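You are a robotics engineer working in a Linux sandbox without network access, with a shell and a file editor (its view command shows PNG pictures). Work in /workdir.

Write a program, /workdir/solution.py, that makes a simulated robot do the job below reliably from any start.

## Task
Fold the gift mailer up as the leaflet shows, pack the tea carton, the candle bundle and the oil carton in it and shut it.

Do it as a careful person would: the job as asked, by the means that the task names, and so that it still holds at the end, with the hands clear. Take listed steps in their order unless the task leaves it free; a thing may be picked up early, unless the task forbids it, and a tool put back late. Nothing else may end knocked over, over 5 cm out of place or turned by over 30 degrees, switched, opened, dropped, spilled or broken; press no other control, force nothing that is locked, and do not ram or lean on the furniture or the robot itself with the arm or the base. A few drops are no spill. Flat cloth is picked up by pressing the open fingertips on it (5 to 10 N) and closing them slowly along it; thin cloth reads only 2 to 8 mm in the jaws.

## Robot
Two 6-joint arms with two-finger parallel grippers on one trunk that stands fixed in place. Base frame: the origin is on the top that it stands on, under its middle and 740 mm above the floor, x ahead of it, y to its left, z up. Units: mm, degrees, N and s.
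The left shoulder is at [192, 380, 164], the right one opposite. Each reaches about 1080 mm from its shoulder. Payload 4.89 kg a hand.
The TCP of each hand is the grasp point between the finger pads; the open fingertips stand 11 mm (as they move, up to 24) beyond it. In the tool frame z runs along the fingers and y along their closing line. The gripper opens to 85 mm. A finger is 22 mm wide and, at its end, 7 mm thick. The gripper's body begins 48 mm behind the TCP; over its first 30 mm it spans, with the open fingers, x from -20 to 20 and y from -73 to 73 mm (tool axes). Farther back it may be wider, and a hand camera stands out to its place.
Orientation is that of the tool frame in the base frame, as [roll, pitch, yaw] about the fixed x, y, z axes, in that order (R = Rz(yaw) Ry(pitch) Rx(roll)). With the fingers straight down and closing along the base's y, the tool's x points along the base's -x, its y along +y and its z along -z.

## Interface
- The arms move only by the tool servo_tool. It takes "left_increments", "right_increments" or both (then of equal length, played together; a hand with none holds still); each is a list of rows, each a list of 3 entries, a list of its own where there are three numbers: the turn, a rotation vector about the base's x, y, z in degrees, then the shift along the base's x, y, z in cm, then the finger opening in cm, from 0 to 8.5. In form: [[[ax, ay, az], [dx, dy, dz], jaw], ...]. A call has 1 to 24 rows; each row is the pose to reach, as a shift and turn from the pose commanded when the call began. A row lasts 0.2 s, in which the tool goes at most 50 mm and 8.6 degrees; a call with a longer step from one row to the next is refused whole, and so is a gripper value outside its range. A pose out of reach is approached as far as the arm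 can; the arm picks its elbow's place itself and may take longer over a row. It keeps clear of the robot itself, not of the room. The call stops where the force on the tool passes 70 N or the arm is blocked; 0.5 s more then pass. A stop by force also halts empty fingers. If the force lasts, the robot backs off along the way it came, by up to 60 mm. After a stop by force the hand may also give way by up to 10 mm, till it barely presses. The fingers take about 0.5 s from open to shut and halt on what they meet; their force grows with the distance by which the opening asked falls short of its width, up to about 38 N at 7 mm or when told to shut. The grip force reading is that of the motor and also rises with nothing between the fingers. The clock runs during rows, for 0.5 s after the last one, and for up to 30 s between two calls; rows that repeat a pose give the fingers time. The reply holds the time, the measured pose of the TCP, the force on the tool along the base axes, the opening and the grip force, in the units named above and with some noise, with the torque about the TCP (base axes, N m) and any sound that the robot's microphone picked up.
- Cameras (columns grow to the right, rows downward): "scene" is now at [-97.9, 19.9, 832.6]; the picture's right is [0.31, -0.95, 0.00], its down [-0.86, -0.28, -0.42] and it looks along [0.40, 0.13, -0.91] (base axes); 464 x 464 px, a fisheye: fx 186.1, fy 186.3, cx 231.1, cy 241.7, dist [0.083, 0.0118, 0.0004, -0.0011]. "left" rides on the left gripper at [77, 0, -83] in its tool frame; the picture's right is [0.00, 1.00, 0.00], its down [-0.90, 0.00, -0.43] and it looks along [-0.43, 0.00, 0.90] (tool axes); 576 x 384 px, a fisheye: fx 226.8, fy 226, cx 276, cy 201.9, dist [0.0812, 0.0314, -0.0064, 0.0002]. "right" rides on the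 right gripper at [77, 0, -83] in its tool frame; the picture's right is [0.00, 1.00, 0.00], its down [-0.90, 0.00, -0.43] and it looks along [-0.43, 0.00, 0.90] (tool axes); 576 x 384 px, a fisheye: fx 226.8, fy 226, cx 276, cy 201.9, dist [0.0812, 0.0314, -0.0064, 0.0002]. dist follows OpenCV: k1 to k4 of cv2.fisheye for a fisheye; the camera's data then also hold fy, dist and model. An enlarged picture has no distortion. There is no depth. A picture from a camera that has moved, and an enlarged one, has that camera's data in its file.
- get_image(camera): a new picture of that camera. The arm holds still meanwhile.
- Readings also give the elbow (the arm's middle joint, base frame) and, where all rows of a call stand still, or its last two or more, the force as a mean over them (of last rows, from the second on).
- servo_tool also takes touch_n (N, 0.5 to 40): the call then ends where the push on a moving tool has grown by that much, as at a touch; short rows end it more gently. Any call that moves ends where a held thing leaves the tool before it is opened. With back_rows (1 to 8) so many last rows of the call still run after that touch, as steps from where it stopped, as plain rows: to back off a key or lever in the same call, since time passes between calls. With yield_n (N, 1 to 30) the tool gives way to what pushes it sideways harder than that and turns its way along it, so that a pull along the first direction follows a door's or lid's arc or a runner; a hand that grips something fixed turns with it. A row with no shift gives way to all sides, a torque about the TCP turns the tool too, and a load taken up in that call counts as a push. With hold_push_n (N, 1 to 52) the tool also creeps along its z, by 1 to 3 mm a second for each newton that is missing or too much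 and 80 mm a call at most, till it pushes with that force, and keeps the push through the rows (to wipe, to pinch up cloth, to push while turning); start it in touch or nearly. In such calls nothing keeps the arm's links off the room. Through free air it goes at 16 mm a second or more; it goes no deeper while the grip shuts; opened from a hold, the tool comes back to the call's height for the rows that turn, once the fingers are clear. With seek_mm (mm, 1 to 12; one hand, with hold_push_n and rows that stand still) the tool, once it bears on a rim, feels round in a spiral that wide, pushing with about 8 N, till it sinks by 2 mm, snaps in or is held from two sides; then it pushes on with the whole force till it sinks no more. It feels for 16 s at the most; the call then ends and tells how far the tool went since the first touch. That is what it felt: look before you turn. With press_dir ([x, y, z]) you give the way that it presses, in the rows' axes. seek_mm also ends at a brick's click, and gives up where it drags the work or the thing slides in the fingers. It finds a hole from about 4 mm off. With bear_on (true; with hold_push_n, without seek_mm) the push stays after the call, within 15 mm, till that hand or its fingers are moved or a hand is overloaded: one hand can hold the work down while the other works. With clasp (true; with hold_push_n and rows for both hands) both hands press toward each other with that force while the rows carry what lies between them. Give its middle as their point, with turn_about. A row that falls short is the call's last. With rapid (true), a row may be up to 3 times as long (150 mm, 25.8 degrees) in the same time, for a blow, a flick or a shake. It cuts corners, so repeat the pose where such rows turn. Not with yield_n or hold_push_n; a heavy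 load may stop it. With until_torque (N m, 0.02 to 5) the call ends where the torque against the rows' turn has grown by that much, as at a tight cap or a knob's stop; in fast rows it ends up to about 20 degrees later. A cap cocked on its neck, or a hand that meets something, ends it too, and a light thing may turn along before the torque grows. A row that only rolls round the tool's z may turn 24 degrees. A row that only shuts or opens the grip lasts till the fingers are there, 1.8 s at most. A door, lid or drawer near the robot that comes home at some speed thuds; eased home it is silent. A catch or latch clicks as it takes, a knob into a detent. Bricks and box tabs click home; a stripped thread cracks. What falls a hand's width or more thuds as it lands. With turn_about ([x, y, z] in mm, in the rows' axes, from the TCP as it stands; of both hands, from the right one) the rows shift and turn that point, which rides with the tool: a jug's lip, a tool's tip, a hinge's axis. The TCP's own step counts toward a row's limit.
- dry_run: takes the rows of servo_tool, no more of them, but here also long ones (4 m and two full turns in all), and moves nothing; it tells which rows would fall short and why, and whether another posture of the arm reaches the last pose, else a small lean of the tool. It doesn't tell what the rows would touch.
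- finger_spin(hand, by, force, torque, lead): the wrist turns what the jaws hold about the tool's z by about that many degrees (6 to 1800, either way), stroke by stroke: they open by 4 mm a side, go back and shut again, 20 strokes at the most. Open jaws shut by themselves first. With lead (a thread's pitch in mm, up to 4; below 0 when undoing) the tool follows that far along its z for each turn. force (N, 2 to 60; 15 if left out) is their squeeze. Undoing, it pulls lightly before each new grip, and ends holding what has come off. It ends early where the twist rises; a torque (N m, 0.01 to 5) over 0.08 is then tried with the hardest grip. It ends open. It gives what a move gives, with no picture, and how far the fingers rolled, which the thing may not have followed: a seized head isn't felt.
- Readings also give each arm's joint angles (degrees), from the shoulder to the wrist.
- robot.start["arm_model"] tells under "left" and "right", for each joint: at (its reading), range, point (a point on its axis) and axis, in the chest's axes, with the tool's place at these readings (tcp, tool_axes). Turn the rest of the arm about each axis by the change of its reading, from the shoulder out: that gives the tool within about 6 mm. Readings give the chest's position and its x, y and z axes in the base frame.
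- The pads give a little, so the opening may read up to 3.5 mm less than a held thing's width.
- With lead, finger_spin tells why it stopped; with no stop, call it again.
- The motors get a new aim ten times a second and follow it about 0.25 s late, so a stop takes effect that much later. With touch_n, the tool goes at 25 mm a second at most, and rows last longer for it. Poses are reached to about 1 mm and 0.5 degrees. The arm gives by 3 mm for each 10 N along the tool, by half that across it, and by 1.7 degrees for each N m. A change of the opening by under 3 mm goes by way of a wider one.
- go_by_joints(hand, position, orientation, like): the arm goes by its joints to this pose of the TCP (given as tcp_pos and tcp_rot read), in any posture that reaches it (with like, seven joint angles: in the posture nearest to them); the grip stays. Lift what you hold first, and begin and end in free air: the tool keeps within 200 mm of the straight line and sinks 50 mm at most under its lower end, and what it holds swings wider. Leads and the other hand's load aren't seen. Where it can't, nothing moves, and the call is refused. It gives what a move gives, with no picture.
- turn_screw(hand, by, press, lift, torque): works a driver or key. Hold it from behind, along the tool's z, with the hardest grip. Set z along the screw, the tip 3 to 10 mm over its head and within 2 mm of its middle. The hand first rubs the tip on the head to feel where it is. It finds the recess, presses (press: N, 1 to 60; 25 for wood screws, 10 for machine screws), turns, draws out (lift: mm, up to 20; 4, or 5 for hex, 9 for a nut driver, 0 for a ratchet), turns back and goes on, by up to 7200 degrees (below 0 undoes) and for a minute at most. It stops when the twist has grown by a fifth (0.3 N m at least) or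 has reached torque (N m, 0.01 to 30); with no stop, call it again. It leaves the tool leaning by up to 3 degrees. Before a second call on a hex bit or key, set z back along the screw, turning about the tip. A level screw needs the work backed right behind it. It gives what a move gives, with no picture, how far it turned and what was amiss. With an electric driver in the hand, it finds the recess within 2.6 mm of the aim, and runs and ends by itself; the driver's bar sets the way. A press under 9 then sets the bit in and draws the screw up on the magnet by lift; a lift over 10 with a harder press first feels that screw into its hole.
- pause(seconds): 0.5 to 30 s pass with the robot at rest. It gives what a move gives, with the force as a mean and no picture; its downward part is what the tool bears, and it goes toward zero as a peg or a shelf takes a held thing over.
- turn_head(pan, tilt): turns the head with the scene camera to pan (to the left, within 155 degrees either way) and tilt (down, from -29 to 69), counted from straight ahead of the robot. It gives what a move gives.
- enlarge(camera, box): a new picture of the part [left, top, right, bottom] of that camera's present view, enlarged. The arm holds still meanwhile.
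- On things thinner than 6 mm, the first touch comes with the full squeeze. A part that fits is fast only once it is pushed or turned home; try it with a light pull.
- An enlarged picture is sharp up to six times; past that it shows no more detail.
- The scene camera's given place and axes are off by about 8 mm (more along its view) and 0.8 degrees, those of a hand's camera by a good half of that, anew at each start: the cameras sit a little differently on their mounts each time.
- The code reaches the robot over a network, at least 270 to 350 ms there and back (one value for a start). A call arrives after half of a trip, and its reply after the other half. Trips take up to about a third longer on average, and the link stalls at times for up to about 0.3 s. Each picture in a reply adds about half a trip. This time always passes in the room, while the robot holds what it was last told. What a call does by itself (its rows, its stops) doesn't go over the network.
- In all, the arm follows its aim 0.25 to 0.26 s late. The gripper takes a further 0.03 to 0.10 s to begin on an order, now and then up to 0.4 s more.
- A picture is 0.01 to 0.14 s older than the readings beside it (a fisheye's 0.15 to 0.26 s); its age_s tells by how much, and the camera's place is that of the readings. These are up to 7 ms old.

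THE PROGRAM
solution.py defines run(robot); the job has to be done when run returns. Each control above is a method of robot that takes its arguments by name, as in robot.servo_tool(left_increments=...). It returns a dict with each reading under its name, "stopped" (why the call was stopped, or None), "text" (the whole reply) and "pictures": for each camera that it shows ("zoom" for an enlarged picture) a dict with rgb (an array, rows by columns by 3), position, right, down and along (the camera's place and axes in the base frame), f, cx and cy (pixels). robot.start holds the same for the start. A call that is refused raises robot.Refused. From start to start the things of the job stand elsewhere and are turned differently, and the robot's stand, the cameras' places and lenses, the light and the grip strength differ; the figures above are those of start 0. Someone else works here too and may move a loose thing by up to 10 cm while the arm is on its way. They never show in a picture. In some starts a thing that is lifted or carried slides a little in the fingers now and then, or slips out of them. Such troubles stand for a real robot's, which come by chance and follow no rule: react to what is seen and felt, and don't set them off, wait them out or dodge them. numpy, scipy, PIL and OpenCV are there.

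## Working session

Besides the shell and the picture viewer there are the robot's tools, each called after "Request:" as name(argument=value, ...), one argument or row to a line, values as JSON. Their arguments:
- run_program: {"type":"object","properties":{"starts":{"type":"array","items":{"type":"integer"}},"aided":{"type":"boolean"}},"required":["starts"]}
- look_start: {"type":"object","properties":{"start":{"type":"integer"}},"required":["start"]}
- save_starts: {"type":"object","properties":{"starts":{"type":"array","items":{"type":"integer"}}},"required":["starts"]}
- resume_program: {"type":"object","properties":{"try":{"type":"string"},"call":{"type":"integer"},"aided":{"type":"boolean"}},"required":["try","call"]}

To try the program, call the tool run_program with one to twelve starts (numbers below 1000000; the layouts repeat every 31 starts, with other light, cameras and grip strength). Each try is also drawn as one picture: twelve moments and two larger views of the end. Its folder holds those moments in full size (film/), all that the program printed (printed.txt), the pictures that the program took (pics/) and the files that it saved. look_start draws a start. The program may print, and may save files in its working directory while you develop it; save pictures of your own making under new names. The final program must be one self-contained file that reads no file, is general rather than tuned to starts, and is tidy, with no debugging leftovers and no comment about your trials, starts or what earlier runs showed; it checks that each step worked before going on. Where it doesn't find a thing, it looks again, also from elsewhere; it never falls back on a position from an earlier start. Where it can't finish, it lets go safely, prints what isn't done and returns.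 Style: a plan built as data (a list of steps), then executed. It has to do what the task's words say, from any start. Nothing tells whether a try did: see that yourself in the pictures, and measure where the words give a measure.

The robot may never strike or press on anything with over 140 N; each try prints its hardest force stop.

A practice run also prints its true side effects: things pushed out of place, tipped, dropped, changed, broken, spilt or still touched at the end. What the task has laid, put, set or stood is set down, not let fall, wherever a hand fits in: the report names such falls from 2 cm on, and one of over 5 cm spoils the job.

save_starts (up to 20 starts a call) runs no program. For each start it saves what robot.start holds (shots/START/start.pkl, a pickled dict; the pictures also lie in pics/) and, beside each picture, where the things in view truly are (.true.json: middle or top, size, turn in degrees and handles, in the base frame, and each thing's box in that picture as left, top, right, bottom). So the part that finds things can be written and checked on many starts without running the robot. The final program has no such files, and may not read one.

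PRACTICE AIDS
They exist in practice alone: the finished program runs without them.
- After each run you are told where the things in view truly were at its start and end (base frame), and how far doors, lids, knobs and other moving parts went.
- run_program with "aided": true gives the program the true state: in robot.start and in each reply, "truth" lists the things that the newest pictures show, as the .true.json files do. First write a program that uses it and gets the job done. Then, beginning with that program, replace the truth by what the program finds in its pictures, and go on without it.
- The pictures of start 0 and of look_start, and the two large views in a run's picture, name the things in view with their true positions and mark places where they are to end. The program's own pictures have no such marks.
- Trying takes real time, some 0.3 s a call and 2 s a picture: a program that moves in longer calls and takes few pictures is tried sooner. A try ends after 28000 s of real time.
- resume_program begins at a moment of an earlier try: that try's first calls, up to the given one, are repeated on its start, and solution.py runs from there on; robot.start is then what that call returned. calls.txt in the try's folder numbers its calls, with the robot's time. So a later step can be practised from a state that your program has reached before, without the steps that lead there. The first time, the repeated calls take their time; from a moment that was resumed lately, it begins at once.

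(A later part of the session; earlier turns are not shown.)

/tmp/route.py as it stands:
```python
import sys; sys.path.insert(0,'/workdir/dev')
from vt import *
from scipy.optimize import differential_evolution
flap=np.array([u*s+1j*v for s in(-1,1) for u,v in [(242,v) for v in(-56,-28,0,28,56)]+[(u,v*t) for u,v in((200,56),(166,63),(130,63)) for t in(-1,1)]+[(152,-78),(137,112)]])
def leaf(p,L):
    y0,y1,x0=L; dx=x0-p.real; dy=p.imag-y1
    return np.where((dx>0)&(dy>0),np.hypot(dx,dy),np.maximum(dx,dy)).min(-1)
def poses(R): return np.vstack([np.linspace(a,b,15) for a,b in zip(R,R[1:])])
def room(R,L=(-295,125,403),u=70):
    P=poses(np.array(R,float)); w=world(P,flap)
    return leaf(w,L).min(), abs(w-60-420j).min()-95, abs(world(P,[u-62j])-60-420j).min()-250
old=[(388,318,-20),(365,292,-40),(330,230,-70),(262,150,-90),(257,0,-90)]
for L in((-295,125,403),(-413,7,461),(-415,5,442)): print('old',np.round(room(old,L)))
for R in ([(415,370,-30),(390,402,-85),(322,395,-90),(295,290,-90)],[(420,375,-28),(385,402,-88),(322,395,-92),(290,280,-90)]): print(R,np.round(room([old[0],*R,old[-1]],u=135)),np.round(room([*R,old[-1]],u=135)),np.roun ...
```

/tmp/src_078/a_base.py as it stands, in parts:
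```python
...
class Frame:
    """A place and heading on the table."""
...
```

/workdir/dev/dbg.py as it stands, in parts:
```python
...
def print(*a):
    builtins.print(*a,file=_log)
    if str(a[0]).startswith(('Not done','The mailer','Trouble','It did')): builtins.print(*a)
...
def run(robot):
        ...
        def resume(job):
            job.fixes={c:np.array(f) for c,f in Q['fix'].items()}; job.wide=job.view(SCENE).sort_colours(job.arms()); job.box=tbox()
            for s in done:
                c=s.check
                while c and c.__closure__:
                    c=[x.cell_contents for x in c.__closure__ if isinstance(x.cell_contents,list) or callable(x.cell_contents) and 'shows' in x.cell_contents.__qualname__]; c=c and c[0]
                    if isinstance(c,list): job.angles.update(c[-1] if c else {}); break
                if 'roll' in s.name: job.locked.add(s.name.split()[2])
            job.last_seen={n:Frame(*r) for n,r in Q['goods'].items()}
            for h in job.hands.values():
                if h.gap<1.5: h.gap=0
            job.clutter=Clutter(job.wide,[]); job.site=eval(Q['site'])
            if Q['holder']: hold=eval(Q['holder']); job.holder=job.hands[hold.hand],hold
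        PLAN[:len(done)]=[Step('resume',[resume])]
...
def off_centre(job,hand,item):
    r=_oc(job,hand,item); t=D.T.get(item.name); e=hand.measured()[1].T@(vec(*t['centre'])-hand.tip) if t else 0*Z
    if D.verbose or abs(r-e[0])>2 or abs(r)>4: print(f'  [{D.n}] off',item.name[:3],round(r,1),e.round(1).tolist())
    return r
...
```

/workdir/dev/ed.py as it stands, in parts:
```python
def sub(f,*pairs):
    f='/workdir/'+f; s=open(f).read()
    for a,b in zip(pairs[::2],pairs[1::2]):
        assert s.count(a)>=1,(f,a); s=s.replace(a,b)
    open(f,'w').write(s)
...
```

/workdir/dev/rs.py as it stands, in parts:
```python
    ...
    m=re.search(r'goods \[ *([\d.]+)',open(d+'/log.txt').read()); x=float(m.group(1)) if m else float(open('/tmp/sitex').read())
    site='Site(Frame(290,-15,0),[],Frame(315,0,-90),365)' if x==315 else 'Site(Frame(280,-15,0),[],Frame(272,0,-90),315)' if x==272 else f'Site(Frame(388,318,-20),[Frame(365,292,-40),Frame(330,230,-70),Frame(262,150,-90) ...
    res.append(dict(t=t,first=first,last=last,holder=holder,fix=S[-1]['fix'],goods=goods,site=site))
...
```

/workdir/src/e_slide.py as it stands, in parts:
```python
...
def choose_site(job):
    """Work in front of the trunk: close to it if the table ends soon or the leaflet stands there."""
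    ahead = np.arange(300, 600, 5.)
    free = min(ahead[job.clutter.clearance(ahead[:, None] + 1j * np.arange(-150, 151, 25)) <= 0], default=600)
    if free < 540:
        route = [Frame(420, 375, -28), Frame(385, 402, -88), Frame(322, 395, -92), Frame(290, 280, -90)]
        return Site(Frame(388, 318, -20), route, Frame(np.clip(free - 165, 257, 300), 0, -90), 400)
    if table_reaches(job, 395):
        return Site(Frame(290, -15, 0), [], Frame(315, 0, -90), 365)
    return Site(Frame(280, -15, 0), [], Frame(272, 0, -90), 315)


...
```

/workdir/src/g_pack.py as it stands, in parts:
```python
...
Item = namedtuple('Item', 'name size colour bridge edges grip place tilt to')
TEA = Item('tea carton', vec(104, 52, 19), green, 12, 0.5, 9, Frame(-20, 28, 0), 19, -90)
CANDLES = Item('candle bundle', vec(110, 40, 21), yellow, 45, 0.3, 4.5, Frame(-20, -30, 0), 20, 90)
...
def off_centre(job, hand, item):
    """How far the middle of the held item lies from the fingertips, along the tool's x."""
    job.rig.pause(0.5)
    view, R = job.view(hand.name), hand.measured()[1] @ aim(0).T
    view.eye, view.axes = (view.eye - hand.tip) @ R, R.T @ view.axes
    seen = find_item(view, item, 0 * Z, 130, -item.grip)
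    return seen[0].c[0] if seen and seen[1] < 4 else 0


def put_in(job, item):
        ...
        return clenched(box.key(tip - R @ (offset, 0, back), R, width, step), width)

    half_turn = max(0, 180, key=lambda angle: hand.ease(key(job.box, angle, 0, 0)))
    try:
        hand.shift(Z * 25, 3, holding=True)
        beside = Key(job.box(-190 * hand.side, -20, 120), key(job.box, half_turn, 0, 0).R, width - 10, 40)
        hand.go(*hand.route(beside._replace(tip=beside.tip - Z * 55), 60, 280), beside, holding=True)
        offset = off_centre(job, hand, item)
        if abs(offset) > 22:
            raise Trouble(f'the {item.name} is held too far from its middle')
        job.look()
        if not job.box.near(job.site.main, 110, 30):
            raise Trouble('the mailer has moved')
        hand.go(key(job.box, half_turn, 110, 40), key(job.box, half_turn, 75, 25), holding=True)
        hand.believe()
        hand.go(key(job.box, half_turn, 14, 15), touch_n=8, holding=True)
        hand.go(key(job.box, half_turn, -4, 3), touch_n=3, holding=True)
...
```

Request:
resume_program(
  try="084_start45",
  call=205,
  aided=true,
)

```text
start 45: the program ran to its end; ended at 671 s after 47 calls; force stops 0; side effects: none; picture: runs/087_start45/film.png
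truly, at the start (base frame, mm): gift mailer middle [270.0, 313.0, 2.0], turned 80.0 degrees; tea carton middle [234.0, 675.0, 18.0], turned -97.0 degrees; gift mailer inside top [266.0, 313.0, 3.0], turned 80.0 degrees; candle bundle middle [76.0, 700.0, 18.0], turned -102.0 degrees; oil carton middle [155.0, 688.0, 20.0], turned -97.0 degrees; order board middle [150.0, 689.0, 4.0], turned -99.0 degrees; gift mailer left front ear middle [342.0, 176.0, 2.0], turned to -0.0 degrees (shut 90.0, open 0.0); gift mailer left inner wall middle [235.0, 109.0, 2.0], turned to 0.0 degrees (shut 90.0, open 0.0); gift mailer left wall top middle [242.0, 145.0, 2.0], turned to 0.0 degrees (shut 90.0, open 0.0); gift mailer left outer wall middle [248.0, 182.0, 2.0], turned to 0.0 degrees (shut 90.0, open 0.0); gift mailer front wall middle [364.0, 297.0, 2.0], turned to 0.0 degrees (shut 90.0, open 0.0); gift mailer right inner wall middle [305.0, 516.0, 2.0], turned to 0.0 degrees (shut 90.0, open 0.0); gift mailer right lid wing middle [102.0, 456.0, 2.0], turned to 0.0 degrees (shut 90.0, open 0.0)
truly, at the end (base frame, mm): gift mailer middle [318.0, -2.0, 2.0], turned -90.0 degrees; tea carton middle [234.0, 675.0, 18.0], turned -97.0 degrees; gift mailer inside top [322.0, -2.0, 3.0], turned -90.0 degrees; candle bundle middle [76.0, 700.0, 18.0], turned -102.0 degrees; oil carton middle [155.0, 688.0, 20.0], turned -97.0 degrees; order board middle [150.0, 689.0, 4.0], turned -99.0 degrees
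truly, parts that move: gift mailer left front ear turns from 90 (shut) to 0 (open) degrees: -0 at the start, -0 to 90 on the way, 89.5 at the end; gift mailer left inner wall turns from 90 (shut) to 0 (open) degrees: 0 at the start, 0 to 109.5 on the way, 96.2 at the end; gift mailer left wall top turns from 90 (shut) to 0 (open) degrees: 0 at the start, 0 to 98 on the way, 83.2 at the end; gift mailer left outer wall turns from 90 (shut) to 0 (open) degrees: 0 at the start, 0 to 90.4 on the way, 89.6 at the end; gift mailer front wall turns from 90 (shut) to 0 (open) degrees: 0 at the start, 0 to 92.2 on the way, 87.2 at the end; gift mailer right inner wall turns from 90 (shut) to 0 (open) degrees: 0 at the start, 0 to 0 on the way, 0 at the end; gift mailer right lid wing turns from 90 (shut) to 0 (open) degrees: 0 at the start, -0.2 to 0 on the way, -0.2 at the end; gift mailer right front ear turns from 90 (shut) to 0 (open) degrees: 89.1 at the start, 89 to 89.1 on the way, 89 at the end
Trouble while trying to roll the left wall in and lock its tabs: forced.
The mailer is folded, packed and shut.
```

```bash
cd /workdir; cut -c1-150 runs/087*/log.txt | sed 's/  */ /g; s/ R:[^|]*|/ |/' | tail -n 24
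```

```text
 [27] L:-229,1,191 F(0,-0,0) g0 | 317,-2,y-90 
 [28] L:-128,75,112 F(-2,2,-2) g0 | 317,-2,y-90 LG12 LO50 LT54 L-11
 [29] L:-84,-83,135 F(0,-1,1) g0 | 317,-1,y-90 L-25
 [30] L:-61,-96,51 F(-0,-0,0) g0 | 317,-1,y-90 
 [31] L:-58,-70,51 F(0,0,0) g0 | 317,-1,y-90 F92
 [32] L:-230,-2,168 F(1,-0,-1) g0 | 317,-1,y-90 F87
 [33] L:-105,-0,55 F(-1,1,1) g0 | 317,-1,y-90 LG1 LO90
 [34] L:-90,-1,82 F(-1,-1,-1) g45 | 317,-1,y-90 LO85
 [35] L:-90,-0,62 F(-1,-0,-0) g34 | 318,-1,y-90 
 [36] L:-84,-0,47 F(-1,0,2) g36 | 318,-1,y-90 LI62 LO88 LT67
 [37] L:-89,-0,29 F(-1,0,2) g23 | 318,-1,y-90 LI78 LT84
 [38] L:-89,20,25 F(1,0,0) g25 | 318,-1,y-90 LI81
 [39] L:-95,20,26 F(-4,-0,1) g9 | 318,-1,y-90 LI110 LT71
 [40] L:-96,20,26 F(-1,0,1) g10 | 318,-1,y-90 LI103 LT77
 [41] heard click, click
 [41] L:-95,20,13 F(-1,-1,13) g10 | 318,-1,y-90 LI97 LT83
 [42] L:-96,19,98 F(-1,0,-0) g30 | 318,-1,y-90 
 [43] L:-230,-2,187 F(0,0,0) g0 | 318,-1,y-90 
 [44] look1 err [-0.3, -0.3, -0.1] [90, 82, 97] | 318,-1,y-90 
[44] t=656 ok roll the left wall in and lock its tabs 
The mailer is folded, packed and shut.
 [45] L:-792,32,297 F(-0,-0,-0) g0 | 318,-1,y-90 
 [46] L:-792,32,297 F(-1,-1,0) g0 | 318,-2,y-90 
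 [47] L:-792,32,297 F(-0,-1,0) g0 | 318,-2,y-90 
```

```bash
cd /workdir; sed -i '$d' /tmp/route.py; cat >> /tmp/route.py <<'E'
for R in ([(420,375,-28),(385,402,-88),(322,395,-92),(268,240,-90)],[(420,375,-28),(385,402,-88),(328,392,-92),(272,260,-90)]): print(R,np.round(room([old[0],*R,old[-1]],u=135)),[np.round(room([a,b],u=135)).tolist() for a,b in zip([old[0]]+R,R+[old[-1]])])
E
python3 /tmp/route.py | tail -2; cat > /tmp/e.py <<'E'
import sys; sys.path.insert(0,'/workdir/dev')
from ed import *
sub('src/e_slide.py','Frame(322, 395, -92), Frame(290, 280, -90)]','Frame(328, 392, -92), Frame(272, 260, -90)]')
sub('src/g_pack.py','Frame(-20, 28, 0)','Frame(-17, 28, 0)',
'''    """How far the middle of the held item lies from the fingertips, along the tool's x."""''','''    """How far the middle of the held item surely lies from the fingertips, along the tool's x."""''',
'''    return seen[0].c[0] if seen and seen[1] < 4 else 0''','''    offset = seen[0].c[0] if seen and seen[1] < 4 else 0
    return offset - np.clip(offset, -4, 4)''','if abs(offset) > 22:','if abs(offset) > 18:')
E
python3 /tmp/e.py; sed -i "s/Frame(365,292,-40),Frame(330,230,-70),Frame(262,150,-90)/Frame(420,375,-28),Frame(385,402,-88),Frame(328,392,-92),Frame(272,260,-90)/" dev/rs.py; sed -i 's/abs(r-e\[0\])>2 or abs(r)>4/abs(r-e[0])>5 or abs(r)>4/' dev/dbg.py; sed -i "s/job.holder=job.hands\[hold.hand\],hold/job.holder=job.hands[hold.hand],hold; job.holder[0].load=40/" dev/dbg.py; ./mk.sh 'pass'
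```

```text
[(420, 375, -28), (385, 402, -88), (322, 395, -92), (268, 240, -90)] [16.  7.  1.] [[58.0, 7.0, 229.0], [22.0, 27.0, 59.0], [30.0, 134.0, 1.0], [16.0, 38.0, 1.0], [23.0, 38.0, 97.0]]
[(420, 375, -28), (385, 402, -88), (328, 392, -92), (272, 260, -90)] [17.  7.  8.] [[58.0, 7.0, 229.0], [22.0, 27.0, 59.0], [28.0, 138.0, 8.0], [17.0, 39.0, 8.0], [19.0, 39.0, 81.0]]
```

Request:
run_program(
  starts=[53,45,49,68,86,62,63,64,65,66,70,91],
  aided=true,
)

```text
start 53: the program ran to its end; ended at 1207 s after 484 calls; force stops 0; side effects: none; picture: runs/088_start53/film.png
truly, at the start (base frame, mm): gift mailer middle [36.0, -175.0, 2.0], turned -80.0 degrees; tea carton middle [418.0, -441.0, 18.0], turned -87.0 degrees; gift mailer inside top [40.0, -174.0, 3.0], turned -80.0 degrees; candle bundle middle [258.0, -443.0, 18.0], turned -92.0 degrees; oil carton middle [338.0, -442.0, 20.0], turned -87.0 degrees; mailer leaflet middle [500.0, -85.0, 133.0], turned -88.0 degrees; gift mailer tuck flap middle [312.0, -129.0, 2.0], turned to -0.0 degrees (shut 90.0, open 0.0); gift mailer left lid wing middle [205.0, -33.0, 2.0], turned to 0.0 degrees (shut 90.0, open 0.0); gift mailer lid middle [223.0, -144.0, 2.0], turned to 0.0 degrees (shut 90.0, open 0.0)
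truly, at the end (base frame, mm): gift mailer middle [255.0, -8.0, 2.0], turned -91.0 degrees; gift mailer inside top [259.0, -8.0, 3.0], turned -91.0 degrees
truly, parts that move: gift mailer tuck flap turns from 90 (shut) to 0 (open) degrees: -0 at the start, -0.1 to 123.4 on the way, 88.5 at the end; gift mailer left lid wing turns from 90 (shut) to 0 (open) degrees: 0 at the start, -1 to 152.5 on the way, 89.3 at the end; gift mailer lid turns from 90 (shut) to 0 (open) degrees: 0 at the start, -62.9 to 91.1 on the way, 91 at the end; gift mailer right lid wing turns from 90 (shut) to 0 (open) degrees: 0 at the start, -5.4 to 152.9 on the way, 89.4 at the end; gift mailer back wall turns from 90 (shut) to 0 (open) degrees: -0 at the start, -0.1 to 160.3 on the way, 91.1 at the end; gift mailer right back ear turns from 90 (shut) to 0 (open) degrees: 0 at the start, -75.4 to 154.7 on the way, 89.6 at the end; gift mailer left back ear turns from 90 (shut) to 0 (open) degrees: 0 at the start, -75.4 to 148.2 on the way, 89.6 at the end; gift mailer right outer wall turns from 90 (shut) to 0 (open) degrees: 0 at the start, 0 to 90.4 on the way, 89.7 at the end
Trouble while trying to pack the oil carton: the oil carton is not between the fingers.
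The mailer is folded, packed and shut.

start 45: the program ran to its end; ended at 987 s after 391 calls; force stops 0; side effects: none; picture: runs/088_start45/film.png
truly, at the start (base frame, mm): gift mailer middle [270.0, 313.0, 2.0], turned 80.0 degrees; tea carton middle [234.0, 675.0, 18.0], turned -97.0 degrees; gift mailer inside top [266.0, 313.0, 3.0], turned 80.0 degrees; candle bundle middle [76.0, 700.0, 18.0], turned -102.0 degrees; oil carton middle [155.0, 688.0, 20.0], turned -97.0 degrees; order board middle [150.0, 689.0, 4.0], turned -99.0 degrees; gift mailer left front ear middle [342.0, 176.0, 2.0], turned to -0.0 degrees (shut 90.0, open 0.0); gift mailer left inner wall middle [235.0, 109.0, 2.0], turned to 0.0 degrees (shut 90.0, open 0.0); gift mailer left wall top middle [242.0, 145.0, 2.0], turned to 0.0 degrees (shut 90.0, open 0.0); gift mailer left outer wall middle [248.0, 182.0, 2.0], turned to 0.0 degrees (shut 90.0, open 0.0); gift mailer front wall middle [364.0, 297.0, 2.0], turned to 0.0 degrees (shut 90.0, open 0.0); gift mailer right inner wall middle [305.0, 516.0, 2.0], turned to 0.0 degrees (shut 90.0, open 0.0); gift mailer right lid wing middle [102.0, 456.0, 2.0], turned to 0.0 degrees (shut 90.0, open 0.0)
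truly, at the end (base frame, mm): gift mailer middle [312.0, -6.0, 2.0], turned -94.0 degrees; tea carton middle [346.0, 15.0, 13.0], turned 86.0 degrees; gift mailer inside top [316.0, -6.0, 3.0], turned -94.0 degrees; candle bundle middle [284.0, 20.0, 13.0], turned 87.0 degrees; oil carton middle [309.0, -70.0, 15.0], turned 176.0 degrees; order board middle [150.0, 689.0, 4.0], turned -99.0 degrees
truly, parts that move: gift mailer left front ear turns from 90 (shut) to 0 (open) degrees: -0 at the start, -27.9 to 153.8 on the way, 89.6 at the end; gift mailer left inner wall turns from 90 (shut) to 0 (open) degrees: 0 at the start, 0 to 108.8 on the way, 98.5 at the end; gift mailer left wall top turns from 90 (shut) to 0 (open) degrees: 0 at the start, -0.9 to 98.7 on the way, 80.8 at the end; gift mailer left outer wall turns from 90 (shut) to 0 (open) degrees: 0 at the start, 0 to 90.4 on the way, 89.7 at the end; gift mailer front wall turns from 90 (shut) to 0 (open) degrees: 0 at the start, 0 to 147 on the way, 83.9 at the end; gift mailer right inner wall turns from 90 (shut) to 0 (open) degrees: 0 at the start, 0 to 132.9 on the way, 96.2 at the end; gift mailer right lid wing turns from 90 (shut) to 0 (open) degrees: 0 at the start, -0.6 to 153.5 on the way, 89.7 at the end; gift mailer right wall top turns from 90 (shut) to 0 (open) degrees: 0 at the start, -0.7 to 83.8 on the way, 83.1 at the end
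The mailer is folded, packed and shut.

start 49: the program ran to its end; ended at 930 s after 367 calls; force stops 0; side effects: none; picture: runs/088_start49/film.png
truly, at the start (base frame, mm): gift mailer middle [258.0, 344.0, 2.0], turned 67.0 degrees; tea carton middle [70.0, 740.0, 18.0], turned 58.0 degrees; gift mailer inside top [254.0, 346.0, 3.0], turned 67.0 degrees; candle bundle middle [202.0, 651.0, 18.0], turned 53.0 degrees; oil carton middle [136.0, 695.0, 20.0], turned 58.0 degrees; gift mailer left front ear middle [298.0, 195.0, 2.0], turned to -0.0 degrees (shut 90.0, open 0.0); order board middle [140.0, 693.0, 4.0], turned 56.0 degrees; gift mailer front wall middle [346.0, 308.0, 2.0], turned to 0.0 degrees (shut 90.0, open 0.0); gift mailer left inner wall middle [179.0, 153.0, 2.0], turned to 0.0 degrees (shut 90.0, open 0.0); gift mailer left wall top middle [193.0, 187.0, 2.0], turned to 0.0 degrees (shut 90.0, open 0.0); gift mailer right inner wall middle [337.0, 535.0, 2.0], turned to 0.0 degrees (shut 90.0, open 0.0); gift mailer left outer wall middle [207.0, 222.0, 2.0], turned to 0.0 degrees (shut 90.0, open 0.0); gift mailer right wall top middle [323.0, 501.0, 2.0], turned to 0.0 degrees (shut 90.0, open 0.0); gift mailer right back ear middle [218.0, 493.0, 2.0], turned to 0.0 degrees (shut 90.0, open 0.0)
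truly, at the end (base frame, mm): gift mailer middle [316.0, -7.0, 2.0], turned -93.0 degrees; tea carton middle [351.0, 16.0, 13.0], turned -93.0 degrees; gift mailer inside top [320.0, -8.0, 3.0], turned -93.0 degrees; candle bundle middle [290.0, 19.0, 13.0], turned -91.0 degrees; oil carton middle [316.0, -68.0, 15.0], turned -4.0 degrees; order board middle [140.0, 693.0, 4.0], turned 56.0 degrees
truly, parts that move: gift mailer left front ear turns from 90 (shut) to 0 (open) degrees: -0 at the start, -27.9 to 155 on the way, 89.6 at the end; gift mailer front wall turns from 90 (shut) to 0 (open) degrees: 0 at the start, 0 to 147 on the way, 84.1 at the end; gift mailer left inner wall turns from 90 (shut) to 0 (open) degrees: 0 at the start, 0 to 109.1 on the way, 95 at the end; gift mailer left wall top turns from 90 (shut) to 0 (open) degrees: 0 at the start, -0.9 to 99.1 on the way, 84.3 at the end; gift mailer right inner wall turns from 90 (shut) to 0 (open) degrees: 0 at the start, 0 to 134.1 on the way, 98.4 at the end; gift mailer left outer wall turns from 90 (shut) to 0 (open) degrees: 0 at the start, 0 to 90.4 on the way, 89.6 at the end; gift mailer right wall top turns from 90 (shut) to 0 (open) degrees: 0 at the start, -0.8 to 82.8 on the way, 80.9 at the end; gift mailer right back ear turns from 90 (shut) to 0 (open) degrees: 0 at the start, -74.3 to 148.5 on the way, 89.6 at the end
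The mailer is folded, packed and shut.

start 68: the program ran to its end; ended at 1014 s after 412 calls; force stops 1, the hardest at 70 N; side effects: none; picture: runs/088_start68/film.png
truly, at the start (base frame, mm): gift mailer middle [107.0, -189.0, 2.0], turned -85.0 degrees; tea carton middle [325.0, -626.0, 18.0], turned -166.0 degrees; gift mailer inside top [111.0, -189.0, 3.0], turned -85.0 degrees; candle bundle middle [292.0, -470.0, 18.0], turned -171.0 degrees; oil carton middle [309.0, -548.0, 20.0], turned -166.0 degrees; mailer leaflet middle [562.0, -203.0, 133.0], turned -87.0 degrees; gift mailer left lid wing middle [286.0, -59.0, 2.0], turned to 0.0 degrees (shut 90.0, open 0.0); gift mailer tuck flap middle [386.0, -163.0, 2.0], turned to -0.0 degrees (shut 90.0, open 0.0); gift mailer lid middle [296.0, -171.0, 2.0], turned to -0.0 degrees (shut 90.0, open 0.0); gift mailer left back ear middle [189.0, -58.0, 2.0], turned to 0.0 degrees (shut 90.0, open 0.0); gift mailer back wall middle [203.0, -180.0, 2.0], turned to -0.0 degrees (shut 90.0, open 0.0); gift mailer right lid wing middle [307.0, -283.0, 2.0], turned to 0.0 degrees (shut 90.0, open 0.0); gift mailer left outer wall middle [95.0, -57.0, 2.0], turned to 0.0 degrees (shut 90.0, open 0.0); gift mailer left wall top middle [91.0, -20.0, 2.0], turned to 0.0 degrees (shut 90.0, open 0.0); gift mailer right back ear middle [213.0, -302.0, 2.0], turned to 0.0 degrees (shut 90.0, open 0.0); gift mailer left inner wall middle [88.0, 17.0, 2.0], turned to 0.0 degrees (shut 90.0, open 0.0)
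truly, at the end (base frame, mm): gift mailer middle [304.0, -6.0, 2.0], turned -91.0 degrees; gift mailer inside top [308.0, -6.0, 3.0], turned -91.0 degrees; order board middle [308.0, -543.0, 4.0], turned -168.0 degrees
truly, parts that move: gift mailer left lid wing turns from 90 (shut) to 0 (open) degrees: 0 at the start, -0.7 to 152.1 on the way, 89.2 at the end; gift mailer tuck flap turns from 90 (shut) to 0 (open) degrees: -0 at the start, -0 to 124.2 on the way, 88.5 at the end; gift mailer lid turns from 90 (shut) to 0 (open) degrees: -0 at the start, -61.3 to 91.1 on the way, 91 at the end; gift mailer left back ear turns from 90 (shut) to 0 (open) degrees: 0 at the start, -76.1 to 147.4 on the way, 89.6 at the end; gift mailer back wall turns from 90 (shut) to 0 (open) degrees: -0 at the start, -0 to 160.5 on the way, 91.1 at the end; gift mailer right lid wing turns from 90 (shut) to 0 (open) degrees: 0 at the start, -7.7 to 153.6 on the way, 89.8 at the end; gift mailer left outer wall turns from 90 (shut) to 0 (open) degrees: 0 at the start, -0.1 to 90.4 on the way, 89.7 at the end; gift mailer left wall top turns from 90 (shut) to 0 (open) degrees: 0 at the start, -0.9 to 94.9 on the way, 81.5 at the end
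The mailer is folded, packed and shut.

start 86: the program ran to its end; ended at 337 s after 200 calls; force stops 0; side effects: gift front is still touched; picture: runs/088_start86/film.png
truly, at the start (base frame, mm): gift mailer middle [54.0, -183.0, 2.0], turned -101.0 degrees; tea carton middle [232.0, -547.0, 18.0], turned 86.0 degrees; gift mailer inside top [58.0, -184.0, 3.0], turned -101.0 degrees; candle bundle middle [391.0, -565.0, 18.0], turned 81.0 degrees; oil carton middle [311.0, -556.0, 20.0], turned 86.0 degrees; mailer leaflet middle [549.0, -204.0, 133.0], turned -82.0 degrees; gift mailer tuck flap middle [329.0, -237.0, 2.0], turned to -0.0 degrees (shut 90.0, open 0.0); gift mailer left lid wing middle [262.0, -109.0, 2.0], turned to 0.0 degrees (shut 90.0, open 0.0); gift mailer lid middle [240.0, -219.0, 2.0], turned to -0.0 degrees (shut 90.0, open 0.0); gift mailer left back ear middle [170.0, -81.0, 2.0], turned to 0.0 degrees (shut 90.0, open 0.0); gift mailer back wall middle [148.0, -201.0, 2.0], turned to -0.0 degrees (shut 90.0, open 0.0); gift mailer right lid wing middle [219.0, -330.0, 2.0], turned to 0.0 degrees (shut 90.0, open 0.0)
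truly, at the end (base frame, mm): gift mailer middle [162.0, 270.0, 2.0], turned 6.0 degrees; gift mailer inside top [161.0, 274.0, 3.0], turned 6.0 degrees; gift mailer front wall middle [169.0, 202.0, 35.0], turned to 77.8 degrees (shut 90.0, open 0.0); gift mailer left front ear middle [47.0, 190.0, 33.0], turned to 0.0 degrees (shut 90.0, open 0.0); gift mailer left outer wall middle [30.0, 257.0, 2.0], turned to -0.0 degrees (shut 90.0, open 0.0); gift mailer right front ear middle [291.0, 215.0, 33.0], turned to 0.1 degrees (shut 90.0, open 0.0); gift mailer left wall top middle [-7.0, 253.0, 2.0], turned to 0.0 degrees (shut 90.0, open 0.0); gift mailer right outer wall middle [294.0, 284.0, 2.0], turned to -0.0 degrees (shut 90.0, open 0.0); gift mailer back wall middle [152.0, 366.0, 2.0], turned to -0.0 degrees (shut 90.0, open 0.0); gift mailer left inner wall middle [-44.0, 249.0, 2.0], turned to 0.0 degrees (shut 90.0, open 0.0); gift mailer left back ear middle [30.0, 352.0, 2.0], turned to 0.0 degrees (shut 90.0, open 0.0); gift mailer right wall top middle [331.0, 288.0, 2.0], turned to 0.0 degrees (shut 90.0, open 0.0); gift mailer right back ear middle [274.0, 377.0, 2.0], turned to 0.1 degrees (shut 90.0, open 0.0); gift mailer right inner wall middle [367.0, 292.0, 2.0], turned to -0.0 degrees (shut 90.0, open 0.0); gift mailer lid middle [142.0, 459.0, 2.0], turned to 0.0 degrees (shut 90.0, open 0.0); gift mailer right lid wing middle [254.0, 471.0, 2.0], turned to 0.0 degrees (shut 90.0, open 0.0)
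truly, parts that move: gift mailer tuck flap turns from 90 (shut) to 0 (open) degrees: -0 at the start, -0 to -0 on the way, 0 at the end; gift mailer left lid wing turns from 90 (shut) to 0 (open) degrees: 0 at the start, 0 to 0 on the way, 0 at the end; gift mailer lid turns from 90 (shut) to 0 (open) degrees: -0 at the start, -0 to -0 on the way, 0 at the end; gift mailer left back ear turns from 90 (shut) to 0 (open) degrees: 0 at the start, 0 to 0 on the way, 0 at the end; gift mailer back wall turns from 90 (shut) to 0 (open) degrees: -0 at the start, -0 to 0.1 on the way, -0 at the end; gift mailer right lid wing turns from 90 (shut) to 0 (open) degrees: 0 at the start, 0 to 0 on the way, 0 at the end; gift mailer left outer wall turns from 90 (shut) to 0 (open) degrees: 0 at the start, 0 to 0.2 on the way, -0 at the end; gift mailer left inner wall turns from 90 (shut) to 0 (open) degrees: 0 at the start, 0 to 0 on the way, 0 at the end
Trouble while trying to raise the front wall: servo_tool was refused: row 1 steps farther than a row can; nothing moved.
Trouble while trying to raise the front wall: the left hand does not get there.
Trouble while trying to raise the front wall: the left hand does not get there.
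Trouble while trying to raise the front wall: the left hand does not get there.
Trouble while trying to swing the lid up: servo_tool was refused: row 1 steps farther than a row can; nothing moved.
Trouble while trying to swing the lid up: servo_tool was refused: row 1 steps farther than a row can; nothing moved.
Trouble while trying to swing the lid up: servo_tool was refused: row 1 steps farther than a row can; nothing moved.
Trouble while trying to swing the lid up: servo_tool was refused: row 1 steps farther than a row can; nothing moved.
Trouble while trying to swing the lid up: servo_tool was refused: row 1 steps farther than a row can; nothing moved.
Not done: swing the lid up; raise the back wall; fold the right back ear in; fold the right front ear in; fold the left back ear in; fold the left front ear in; swing the left wall up; roll the left wall in and lock its tabs; swing the right wall up; roll the right wall in and lock its tabs; pack the tea carton; pack the candle bundle; pack the oil carton; fold the right wing in; fold the left wing in; tuck the flap in and shut the lid.

start 62: the program ran to its end; ended at 963 s after 384 calls; force stops 0; side effects: none; picture: runs/088_start62/film.png
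truly, at the start (base frame, mm): gift mailer middle [206.0, 221.0, 2.0], turned 106.0 degrees; tea carton middle [333.0, 618.0, 18.0], turned -91.0 degrees; gift mailer inside top [202.0, 220.0, 3.0], turned 106.0 degrees; candle bundle middle [173.0, 625.0, 18.0], turned -96.0 degrees; oil carton middle [253.0, 622.0, 20.0], turned -91.0 degrees; gift mailer left front ear middle [330.0, 128.0, 2.0], turned to -0.0 degrees (shut 90.0, open 0.0); order board middle [248.0, 622.0, 4.0], turned -93.0 degrees; gift mailer left inner wall middle [262.0, 22.0, 2.0], turned to 0.0 degrees (shut 90.0, open 0.0); gift mailer left wall top middle [252.0, 57.0, 2.0], turned to 0.0 degrees (shut 90.0, open 0.0); gift mailer left outer wall middle [242.0, 93.0, 2.0], turned to 0.0 degrees (shut 90.0, open 0.0); gift mailer front wall middle [297.0, 247.0, 2.0], turned to 0.0 degrees (shut 90.0, open 0.0); gift mailer left back ear middle [148.0, 77.0, 2.0], turned to 0.0 degrees (shut 90.0, open 0.0)
truly, at the end (base frame, mm): gift mailer middle [322.0, -1.0, 2.0], turned -91.0 degrees; tea carton middle [353.0, 16.0, 13.0], turned 89.0 degrees; gift mailer inside top [326.0, -1.0, 3.0], turned -91.0 degrees; candle bundle middle [295.0, 19.0, 13.0], turned 90.0 degrees; oil carton middle [323.0, -62.0, 15.0], turned 179.0 degrees; order board middle [248.0, 622.0, 4.0], turned -93.0 degrees
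truly, parts that move: gift mailer left front ear turns from 90 (shut) to 0 (open) degrees: -0 at the start, -36.1 to 153.7 on the way, 89.8 at the end; gift mailer left inner wall turns from 90 (shut) to 0 (open) degrees: 0 at the start, 0 to 108.9 on the way, 95.5 at the end; gift mailer left wall top turns from 90 (shut) to 0 (open) degrees: 0 at the start, -0.9 to 98.1 on the way, 83.8 at the end; gift mailer left outer wall turns from 90 (shut) to 0 (open) degrees: 0 at the start, 0 to 90.4 on the way, 89.6 at the end; gift mailer front wall turns from 90 (shut) to 0 (open) degrees: 0 at the start, 0 to 149 on the way, 84.1 at the end; gift mailer left back ear turns from 90 (shut) to 0 (open) degrees: 0 at the start, -74.8 to 149.4 on the way, 89.6 at the end; gift mailer back wall turns from 90 (shut) to 0 (open) degrees: -0 at the start, -0 to 160.1 on the way, 91.1 at the end; gift mailer right front ear turns from 90 (shut) to 0 (open) degrees: -0 at the start, -36.1 to 152.8 on the way, 89.5 at the end
The mailer is folded, packed and shut.

start 63: the program ran to its end; ended at 1086 s after 434 calls; force stops 0; side effects: none; picture: runs/088_start63/film.png
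truly, at the start (base frame, mm): gift mailer middle [315.0, 292.0, 2.0], turned 89.0 degrees; tea carton middle [171.0, 679.0, 18.0], turned -86.0 degrees; gift mailer inside top [311.0, 292.0, 3.0], turned 89.0 degrees; candle bundle middle [11.0, 675.0, 18.0], turned -91.0 degrees; oil carton middle [91.0, 677.0, 20.0], turned -86.0 degrees; gift mailer left inner wall middle [311.0, 85.0, 2.0], turned to 0.0 degrees (shut 90.0, open 0.0); gift mailer left wall top middle [312.0, 122.0, 2.0], turned to 0.0 degrees (shut 90.0, open 0.0); gift mailer left front ear middle [407.0, 167.0, 2.0], turned to -0.0 degrees (shut 90.0, open 0.0); gift mailer left outer wall middle [312.0, 159.0, 2.0], turned to 0.0 degrees (shut 90.0, open 0.0); gift mailer right front ear middle [411.0, 412.0, 2.0], turned to -0.0 degrees (shut 90.0, open 0.0); gift mailer right inner wall middle [318.0, 498.0, 2.0], turned to 0.0 degrees (shut 90.0, open 0.0); gift mailer left back ear middle [218.0, 171.0, 2.0], turned to 0.0 degrees (shut 90.0, open 0.0); gift mailer right wall top middle [318.0, 461.0, 2.0], turned to 0.0 degrees (shut 90.0, open 0.0); gift mailer front wall middle [410.0, 290.0, 2.0], turned to 0.0 degrees (shut 90.0, open 0.0); gift mailer right outer wall middle [317.0, 424.0, 2.0], turned to 0.0 degrees (shut 90.0, open 0.0); gift mailer back wall middle [219.0, 293.0, 2.0], turned to -0.0 degrees (shut 90.0, open 0.0)
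truly, at the end (base frame, mm): gift mailer middle [317.0, -2.0, 2.0], turned -91.0 degrees; tea carton middle [351.0, 15.0, 13.0], turned 89.0 degrees; gift mailer inside top [321.0, -2.0, 3.0], turned -91.0 degrees; candle bundle middle [295.0, 18.0, 13.0], turned 89.0 degrees; oil carton middle [318.0, -62.0, 15.0], turned 179.0 degrees; order board middle [86.0, 677.0, 4.0], turned -88.0 degrees
truly, parts that move: gift mailer left inner wall turns from 90 (shut) to 0 (open) degrees: 0 at the start, 0 to 109.4 on the way, 98.1 at the end; gift mailer left wall top turns from 90 (shut) to 0 (open) degrees: 0 at the start, -0.8 to 98.6 on the way, 81.3 at the end; gift mailer left front ear turns from 90 (shut) to 0 (open) degrees: -0 at the start, -27.9 to 153.6 on the way, 89.5 at the end; gift mailer left outer wall turns from 90 (shut) to 0 (open) degrees: 0 at the start, 0 to 90.4 on the way, 89.7 at the end; gift mailer right front ear turns from 90 (shut) to 0 (open) degrees: -0 at the start, -27.9 to 153.2 on the way, 89.6 at the end; gift mailer right inner wall turns from 90 (shut) to 0 (open) degrees: 0 at the start, 0 to 108.9 on the way, 96.8 at the end; gift mailer left back ear turns from 90 (shut) to 0 (open) degrees: 0 at the start, -72.6 to 149.7 on the way, 89.6 at the end; gift mailer right wall top turns from 90 (shut) to 0 (open) degrees: 0 at the start, -0.8 to 95.6 on the way, 82.5 at the end
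Trouble while trying to pack the candle bundle: a finger came down on something at the candle bundle.
Trouble while trying to pack the candle bundle: a finger came down on something at the candle bundle.
Trouble while trying to pack the candle bundle: a finger came down on something at the candle bundle.
The mailer is folded, packed and shut.

start 64: the program ran to its end; ended at 1082 s after 445 calls; force stops 0; side effects: none; picture: runs/088_start64/film.png
truly, at the start (base frame, mm): gift mailer middle [248.0, 364.0, 2.0], turned 109.0 degrees; tea carton middle [156.0, 760.0, 18.0], turned 77.0 degrees; gift mailer inside top [245.0, 362.0, 3.0], turned 109.0 degrees; candle bundle middle [311.0, 719.0, 18.0], turned 72.0 degrees; oil carton middle [233.0, 740.0, 20.0], turned 77.0 degrees; order board middle [238.0, 738.0, 4.0], turned 75.0 degrees; gift mailer left inner wall middle [315.0, 168.0, 2.0], turned to 0.0 degrees (shut 90.0, open 0.0); gift mailer left wall top middle [303.0, 203.0, 2.0], turned to 0.0 degrees (shut 90.0, open 0.0); gift mailer left outer wall middle [291.0, 238.0, 2.0], turned to 0.0 degrees (shut 90.0, open 0.0); gift mailer left front ear middle [377.0, 278.0, 2.0], turned to -0.0 degrees (shut 90.0, open 0.0); gift mailer left back ear middle [199.0, 217.0, 2.0], turned to 0.0 degrees (shut 90.0, open 0.0)
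truly, at the end (base frame, mm): gift mailer middle [321.0, -3.0, 2.0], turned -91.0 degrees; tea carton middle [354.0, 18.0, 13.0], turned -90.0 degrees; gift mailer inside top [325.0, -4.0, 3.0], turned -91.0 degrees; candle bundle middle [298.0, 20.0, 13.0], turned -90.0 degrees; oil carton middle [320.0, -66.0, 15.0], turned -1.0 degrees; order board middle [238.0, 738.0, 4.0], turned 75.0 degrees
truly, parts that move: gift mailer left inner wall turns from 90 (shut) to 0 (open) degrees: 0 at the start, 0 to 109.8 on the way, 97.2 at the end; gift mailer left wall top turns from 90 (shut) to 0 (open) degrees: 0 at the start, -0.8 to 97.4 on the way, 82.2 at the end; gift mailer left outer wall turns from 90 (shut) to 0 (open) degrees: 0 at the start, 0 to 90.4 on the way, 89.6 at the end; gift mailer left front ear turns from 90 (shut) to 0 (open) degrees: -0 at the start, -30.6 to 153.8 on the way, 89.6 at the end; gift mailer left back ear turns from 90 (shut) to 0 (open) degrees: 0 at the start, -75.4 to 149.3 on the way, 89.6 at the end; gift mailer right front ear turns from 90 (shut) to 0 (open) degrees: -0 at the start, -30.6 to 151.4 on the way, 89.5 at the end; gift mailer right inner wall turns from 90 (shut) to 0 (open) degrees: 0 at the start, -0.1 to 109.4 on the way, 99.1 at the end; gift mailer right wall top turns from 90 (shut) to 0 (open) degrees: 0 at the start, -0.9 to 98.4 on the way, 80.2 at the end
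The mailer is folded, packed and shut.

start 65: the program ran to its end; ended at 932 s after 381 calls; force stops 0; side effects: none; picture: runs/088_start65/film.png
truly, at the start (base frame, mm): gift mailer middle [272.0, 383.0, 2.0], turned 94.0 degrees; tea carton middle [108.0, 722.0, 18.0], turned 100.0 degrees; gift mailer inside top [268.0, 383.0, 3.0], turned 94.0 degrees; candle bundle middle [267.0, 743.0, 18.0], turned 95.0 degrees; oil carton middle [188.0, 733.0, 20.0], turned 100.0 degrees; order board middle [192.0, 733.0, 4.0], turned 98.0 degrees; gift mailer left front ear middle [375.0, 268.0, 2.0], turned to -0.0 degrees (shut 90.0, open 0.0); gift mailer right inner wall middle [258.0, 590.0, 2.0], turned to 0.0 degrees (shut 90.0, open 0.0); gift mailer left inner wall middle [287.0, 177.0, 2.0], turned to 0.0 degrees (shut 90.0, open 0.0)
truly, at the end (base frame, mm): gift mailer middle [309.0, -9.0, 2.0], turned -95.0 degrees; tea carton middle [344.0, 11.0, 13.0], turned -95.0 degrees; gift mailer inside top [313.0, -9.0, 3.0], turned -95.0 degrees; candle bundle middle [286.0, 16.0, 13.0], turned -94.0 degrees; oil carton middle [307.0, -66.0, 15.0], turned -5.0 degrees; order board middle [192.0, 733.0, 4.0], turned 98.0 degrees
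truly, parts that move: gift mailer left front ear turns from 90 (shut) to 0 (open) degrees: -0 at the start, -27.9 to 151.1 on the way, 89.5 at the end; gift mailer right inner wall turns from 90 (shut) to 0 (open) degrees: 0 at the start, 0 to 126 on the way, 96.5 at the end; gift mailer left inner wall turns from 90 (shut) to 0 (open) degrees: 0 at the start, 0 to 109.9 on the way, 98.6 at the end; gift mailer right wall top turns from 90 (shut) to 0 (open) degrees: 0 at the start, -0.9 to 83.8 on the way, 82.9 at the end; gift mailer right front ear turns from 90 (shut) to 0 (open) degrees: -0 at the start, -27.9 to 152.1 on the way, 89.6 at the end; gift mailer right outer wall turns from 90 (shut) to 0 (open) degrees: 0 at the start, -0.1 to 90.4 on the way, 89.6 at the end; gift mailer left wall top turns from 90 (shut) to 0 (open) degrees: 0 at the start, -0.8 to 98.1 on the way, 80.7 at the end; gift mailer left outer wall turns from 90 (shut) to 0 (open) degrees: 0 at the start, 0 to 90.4 on the way, 89.7 at the end
The mailer is folded, packed and shut.

start 66: the program ran to its end; ended at 968 s after 377 calls; force stops 0; side effects: none; picture: runs/088_start66/film.png
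truly, at the start (base frame, mm): gift mailer middle [305.0, 256.0, 2.0], turned 99.0 degrees; tea carton middle [322.0, 678.0, 18.0], turned -87.0 degrees; gift mailer inside top [301.0, 255.0, 3.0], turned 99.0 degrees; candle bundle middle [162.0, 676.0, 18.0], turned -92.0 degrees; oil carton middle [242.0, 677.0, 20.0], turned -87.0 degrees; order board middle [237.0, 677.0, 4.0], turned -89.0 degrees
truly, at the end (base frame, mm): gift mailer middle [317.0, -3.0, 2.0], turned -93.0 degrees; tea carton middle [351.0, 18.0, 13.0], turned 87.0 degrees; gift mailer inside top [321.0, -3.0, 3.0], turned -93.0 degrees; candle bundle middle [290.0, 18.0, 13.0], turned 87.0 degrees; oil carton middle [317.0, -65.0, 15.0], turned 177.0 degrees; order board middle [237.0, 677.0, 4.0], turned -89.0 degrees
truly, parts that move: gift mailer left outer wall turns from 90 (shut) to 0 (open) degrees: 0 at the start, 0 to 90.4 on the way, 89.6 at the end; gift mailer left wall top turns from 90 (shut) to 0 (open) degrees: 0 at the start, -0.8 to 98.8 on the way, 82.6 at the end; gift mailer left inner wall turns from 90 (shut) to 0 (open) degrees: 0 at the start, 0 to 109.5 on the way, 96.7 at the end; gift mailer left front ear turns from 90 (shut) to 0 (open) degrees: -0 at the start, -27.6 to 151.9 on the way, 89.5 at the end; gift mailer left back ear turns from 90 (shut) to 0 (open) degrees: 0 at the start, -73.7 to 148.5 on the way, 89.6 at the end; gift mailer front wall turns from 90 (shut) to 0 (open) degrees: 0 at the start, 0 to 146.4 on the way, 84 at the end; gift mailer back wall turns from 90 (shut) to 0 (open) degrees: -0 at the start, -0 to 159.8 on the way, 91.1 at the end; gift mailer left lid wing turns from 90 (shut) to 0 (open) degrees: 0 at the start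, -0.2 to 153.9 on the way, 90.2 at the end
The mailer is folded, packed and shut.

start 70: the program ran to its end; ended at 973 s after 381 calls; force stops 0; side effects: none; picture: runs/088_start70/film.png
truly, at the start (base frame, mm): gift mailer middle [266.0, 335.0, 2.0], turned 73.0 degrees; tea carton middle [38.0, 762.0, 18.0], turned 73.0 degrees; gift mailer inside top [262.0, 336.0, 3.0], turned 73.0 degrees; candle bundle middle [189.0, 709.0, 18.0], turned 68.0 degrees; oil carton middle [114.0, 735.0, 20.0], turned 73.0 degrees; gift mailer left front ear middle [319.0, 190.0, 2.0], turned to -0.0 degrees (shut 90.0, open 0.0); order board middle [118.0, 734.0, 4.0], turned 71.0 degrees; gift mailer left inner wall middle [204.0, 138.0, 2.0], turned to 0.0 degrees (shut 90.0, open 0.0); gift mailer left wall top middle [215.0, 173.0, 2.0], turned to 0.0 degrees (shut 90.0, open 0.0); gift mailer front wall middle [356.0, 307.0, 2.0], turned to 0.0 degrees (shut 90.0, open 0.0); gift mailer left outer wall middle [226.0, 209.0, 2.0], turned to 0.0 degrees (shut 90.0, open 0.0)
truly, at the end (base frame, mm): gift mailer middle [318.0, 5.0, 2.0], turned -91.0 degrees; tea carton middle [352.0, 23.0, 13.0], turned -91.0 degrees; gift mailer inside top [322.0, 5.0, 3.0], turned -91.0 degrees; candle bundle middle [293.0, 30.0, 13.0], turned -90.0 degrees; oil carton middle [319.0, -56.0, 15.0], turned -1.0 degrees; order board middle [118.0, 734.0, 4.0], turned 71.0 degrees
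truly, parts that move: gift mailer left front ear turns from 90 (shut) to 0 (open) degrees: -0 at the start, -27.8 to 151.7 on the way, 89.5 at the end; gift mailer left inner wall turns from 90 (shut) to 0 (open) degrees: 0 at the start, 0 to 108.6 on the way, 98.5 at the end; gift mailer left wall top turns from 90 (shut) to 0 (open) degrees: 0 at the start, -0.9 to 98 on the way, 80.8 at the end; gift mailer front wall turns from 90 (shut) to 0 (open) degrees: 0 at the start, 0 to 146.5 on the way, 84.8 at the end; gift mailer left outer wall turns from 90 (shut) to 0 (open) degrees: 0 at the start, 0 to 90.4 on the way, 89.7 at the end; gift mailer right inner wall turns from 90 (shut) to 0 (open) degrees: 0 at the start, 0 to 128.7 on the way, 97.1 at the end; gift mailer right wall top turns from 90 (shut) to 0 (open) degrees: 0 at the start, -0.9 to 82.8 on the way, 82.2 at the end; gift mailer left back ear turns from 90 (shut) to 0 (open) degrees: 0 at the start, -73.9 to 149.2 on the way, 89.6 at the end
Trouble while trying to pack the candle bundle: a finger came down on something at the candle bundle.
The mailer is folded, packed and shut.

start 91: the program ran to its end; ended at 268 s after 124 calls; force stops 0; side effects: none; picture: runs/088_start91/film.png
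truly, at the start (base frame, mm): gift mailer middle [198.0, 299.0, 2.0], turned -175.0 degrees; tea carton middle [204.0, 659.0, 18.0], turned 75.0 degrees; gift mailer inside top [198.0, 295.0, 3.0], turned -175.0 degrees; candle bundle middle [357.0, 612.0, 18.0], turned 70.0 degrees; oil carton middle [280.0, 635.0, 20.0], turned 75.0 degrees; order board middle [285.0, 634.0, 4.0], turned 73.0 degrees; gift mailer left lid wing middle [327.0, 120.0, 2.0], turned to 0.0 degrees (shut 90.0, open 0.0); gift mailer left back ear middle [329.0, 217.0, 2.0], turned to 0.0 degrees (shut 90.0, open 0.0); gift mailer left inner wall middle [404.0, 318.0, 2.0], turned to 0.0 degrees (shut 90.0, open 0.0); gift mailer left wall top middle [367.0, 315.0, 2.0], turned to 0.0 degrees (shut 90.0, open 0.0); gift mailer lid middle [215.0, 111.0, 2.0], turned to 0.0 degrees (shut 90.0, open 0.0); gift mailer tuck flap middle [224.0, 21.0, 2.0], turned to -0.0 degrees (shut 90.0, open 0.0); gift mailer left outer wall middle [330.0, 311.0, 2.0], turned to 0.0 degrees (shut 90.0, open 0.0); gift mailer back wall middle [207.0, 204.0, 2.0], turned to -0.0 degrees (shut 90.0, open 0.0)
truly, at the end (base frame, mm): gift mailer middle [131.0, 278.0, 2.0], turned 153.0 degrees; tea carton middle [204.0, 659.0, 18.0], turned 75.0 degrees; gift mailer inside top [129.0, 275.0, 3.0], turned 153.0 degrees; candle bundle middle [357.0, 612.0, 18.0], turned 70.0 degrees; oil carton middle [280.0, 635.0, 20.0], turned 75.0 degrees; order board middle [285.0, 634.0, 4.0], turned 73.0 degrees
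truly, parts that move: gift mailer left lid wing turns from 90 (shut) to 0 (open) degrees: 0 at the start, 0 to 0 on the way, 0 at the end; gift mailer left back ear turns from 90 (shut) to 0 (open) degrees: 0 at the start, 0 to 0 on the way, 0 at the end; gift mailer left inner wall turns from 90 (shut) to 0 (open) degrees: 0 at the start, 0 to 0 on the way, 0 at the end; gift mailer left wall top turns from 90 (shut) to 0 (open) degrees: 0 at the start, 0 to 0 on the way, -0 at the end; gift mailer lid turns from 90 (shut) to 0 (open) degrees: 0 at the start, 0 to 0 on the way, 0 at the end; gift mailer tuck flap turns from 90 (shut) to 0 (open) degrees: -0 at the start, -0 to -0 on the way, -0 at the end; gift mailer left outer wall turns from 90 (shut) to 0 (open) degrees: 0 at the start, 0 to 0 on the way, 0 at the end; gift mailer back wall turns from 90 (shut) to 0 (open) degrees: -0 at the start, -0 to -0 on the way, -0 at the end
Trouble while trying to raise the front wall: no hand can push the blank.
Trouble while trying to raise the front wall: no hand can push the blank.
Trouble while trying to raise the front wall: no hand can push the blank.
Trouble while trying to raise the front wall: no hand can push the blank.
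Trouble while trying to raise the front wall: no hand can push the blank.
Not done: raise the front wall; swing the lid up; raise the back wall; fold the right back ear in; fold the right front ear in; fold the left back ear in; fold the left front ear in; swing the left wall up; roll the left wall in and lock its tabs; swing the right wall up; roll the right wall in and lock its tabs; pack the tea carton; pack the candle bundle; pack the oil carton; fold the right wing in; fold the left wing in; tuck the flap in and shut the lid.
```

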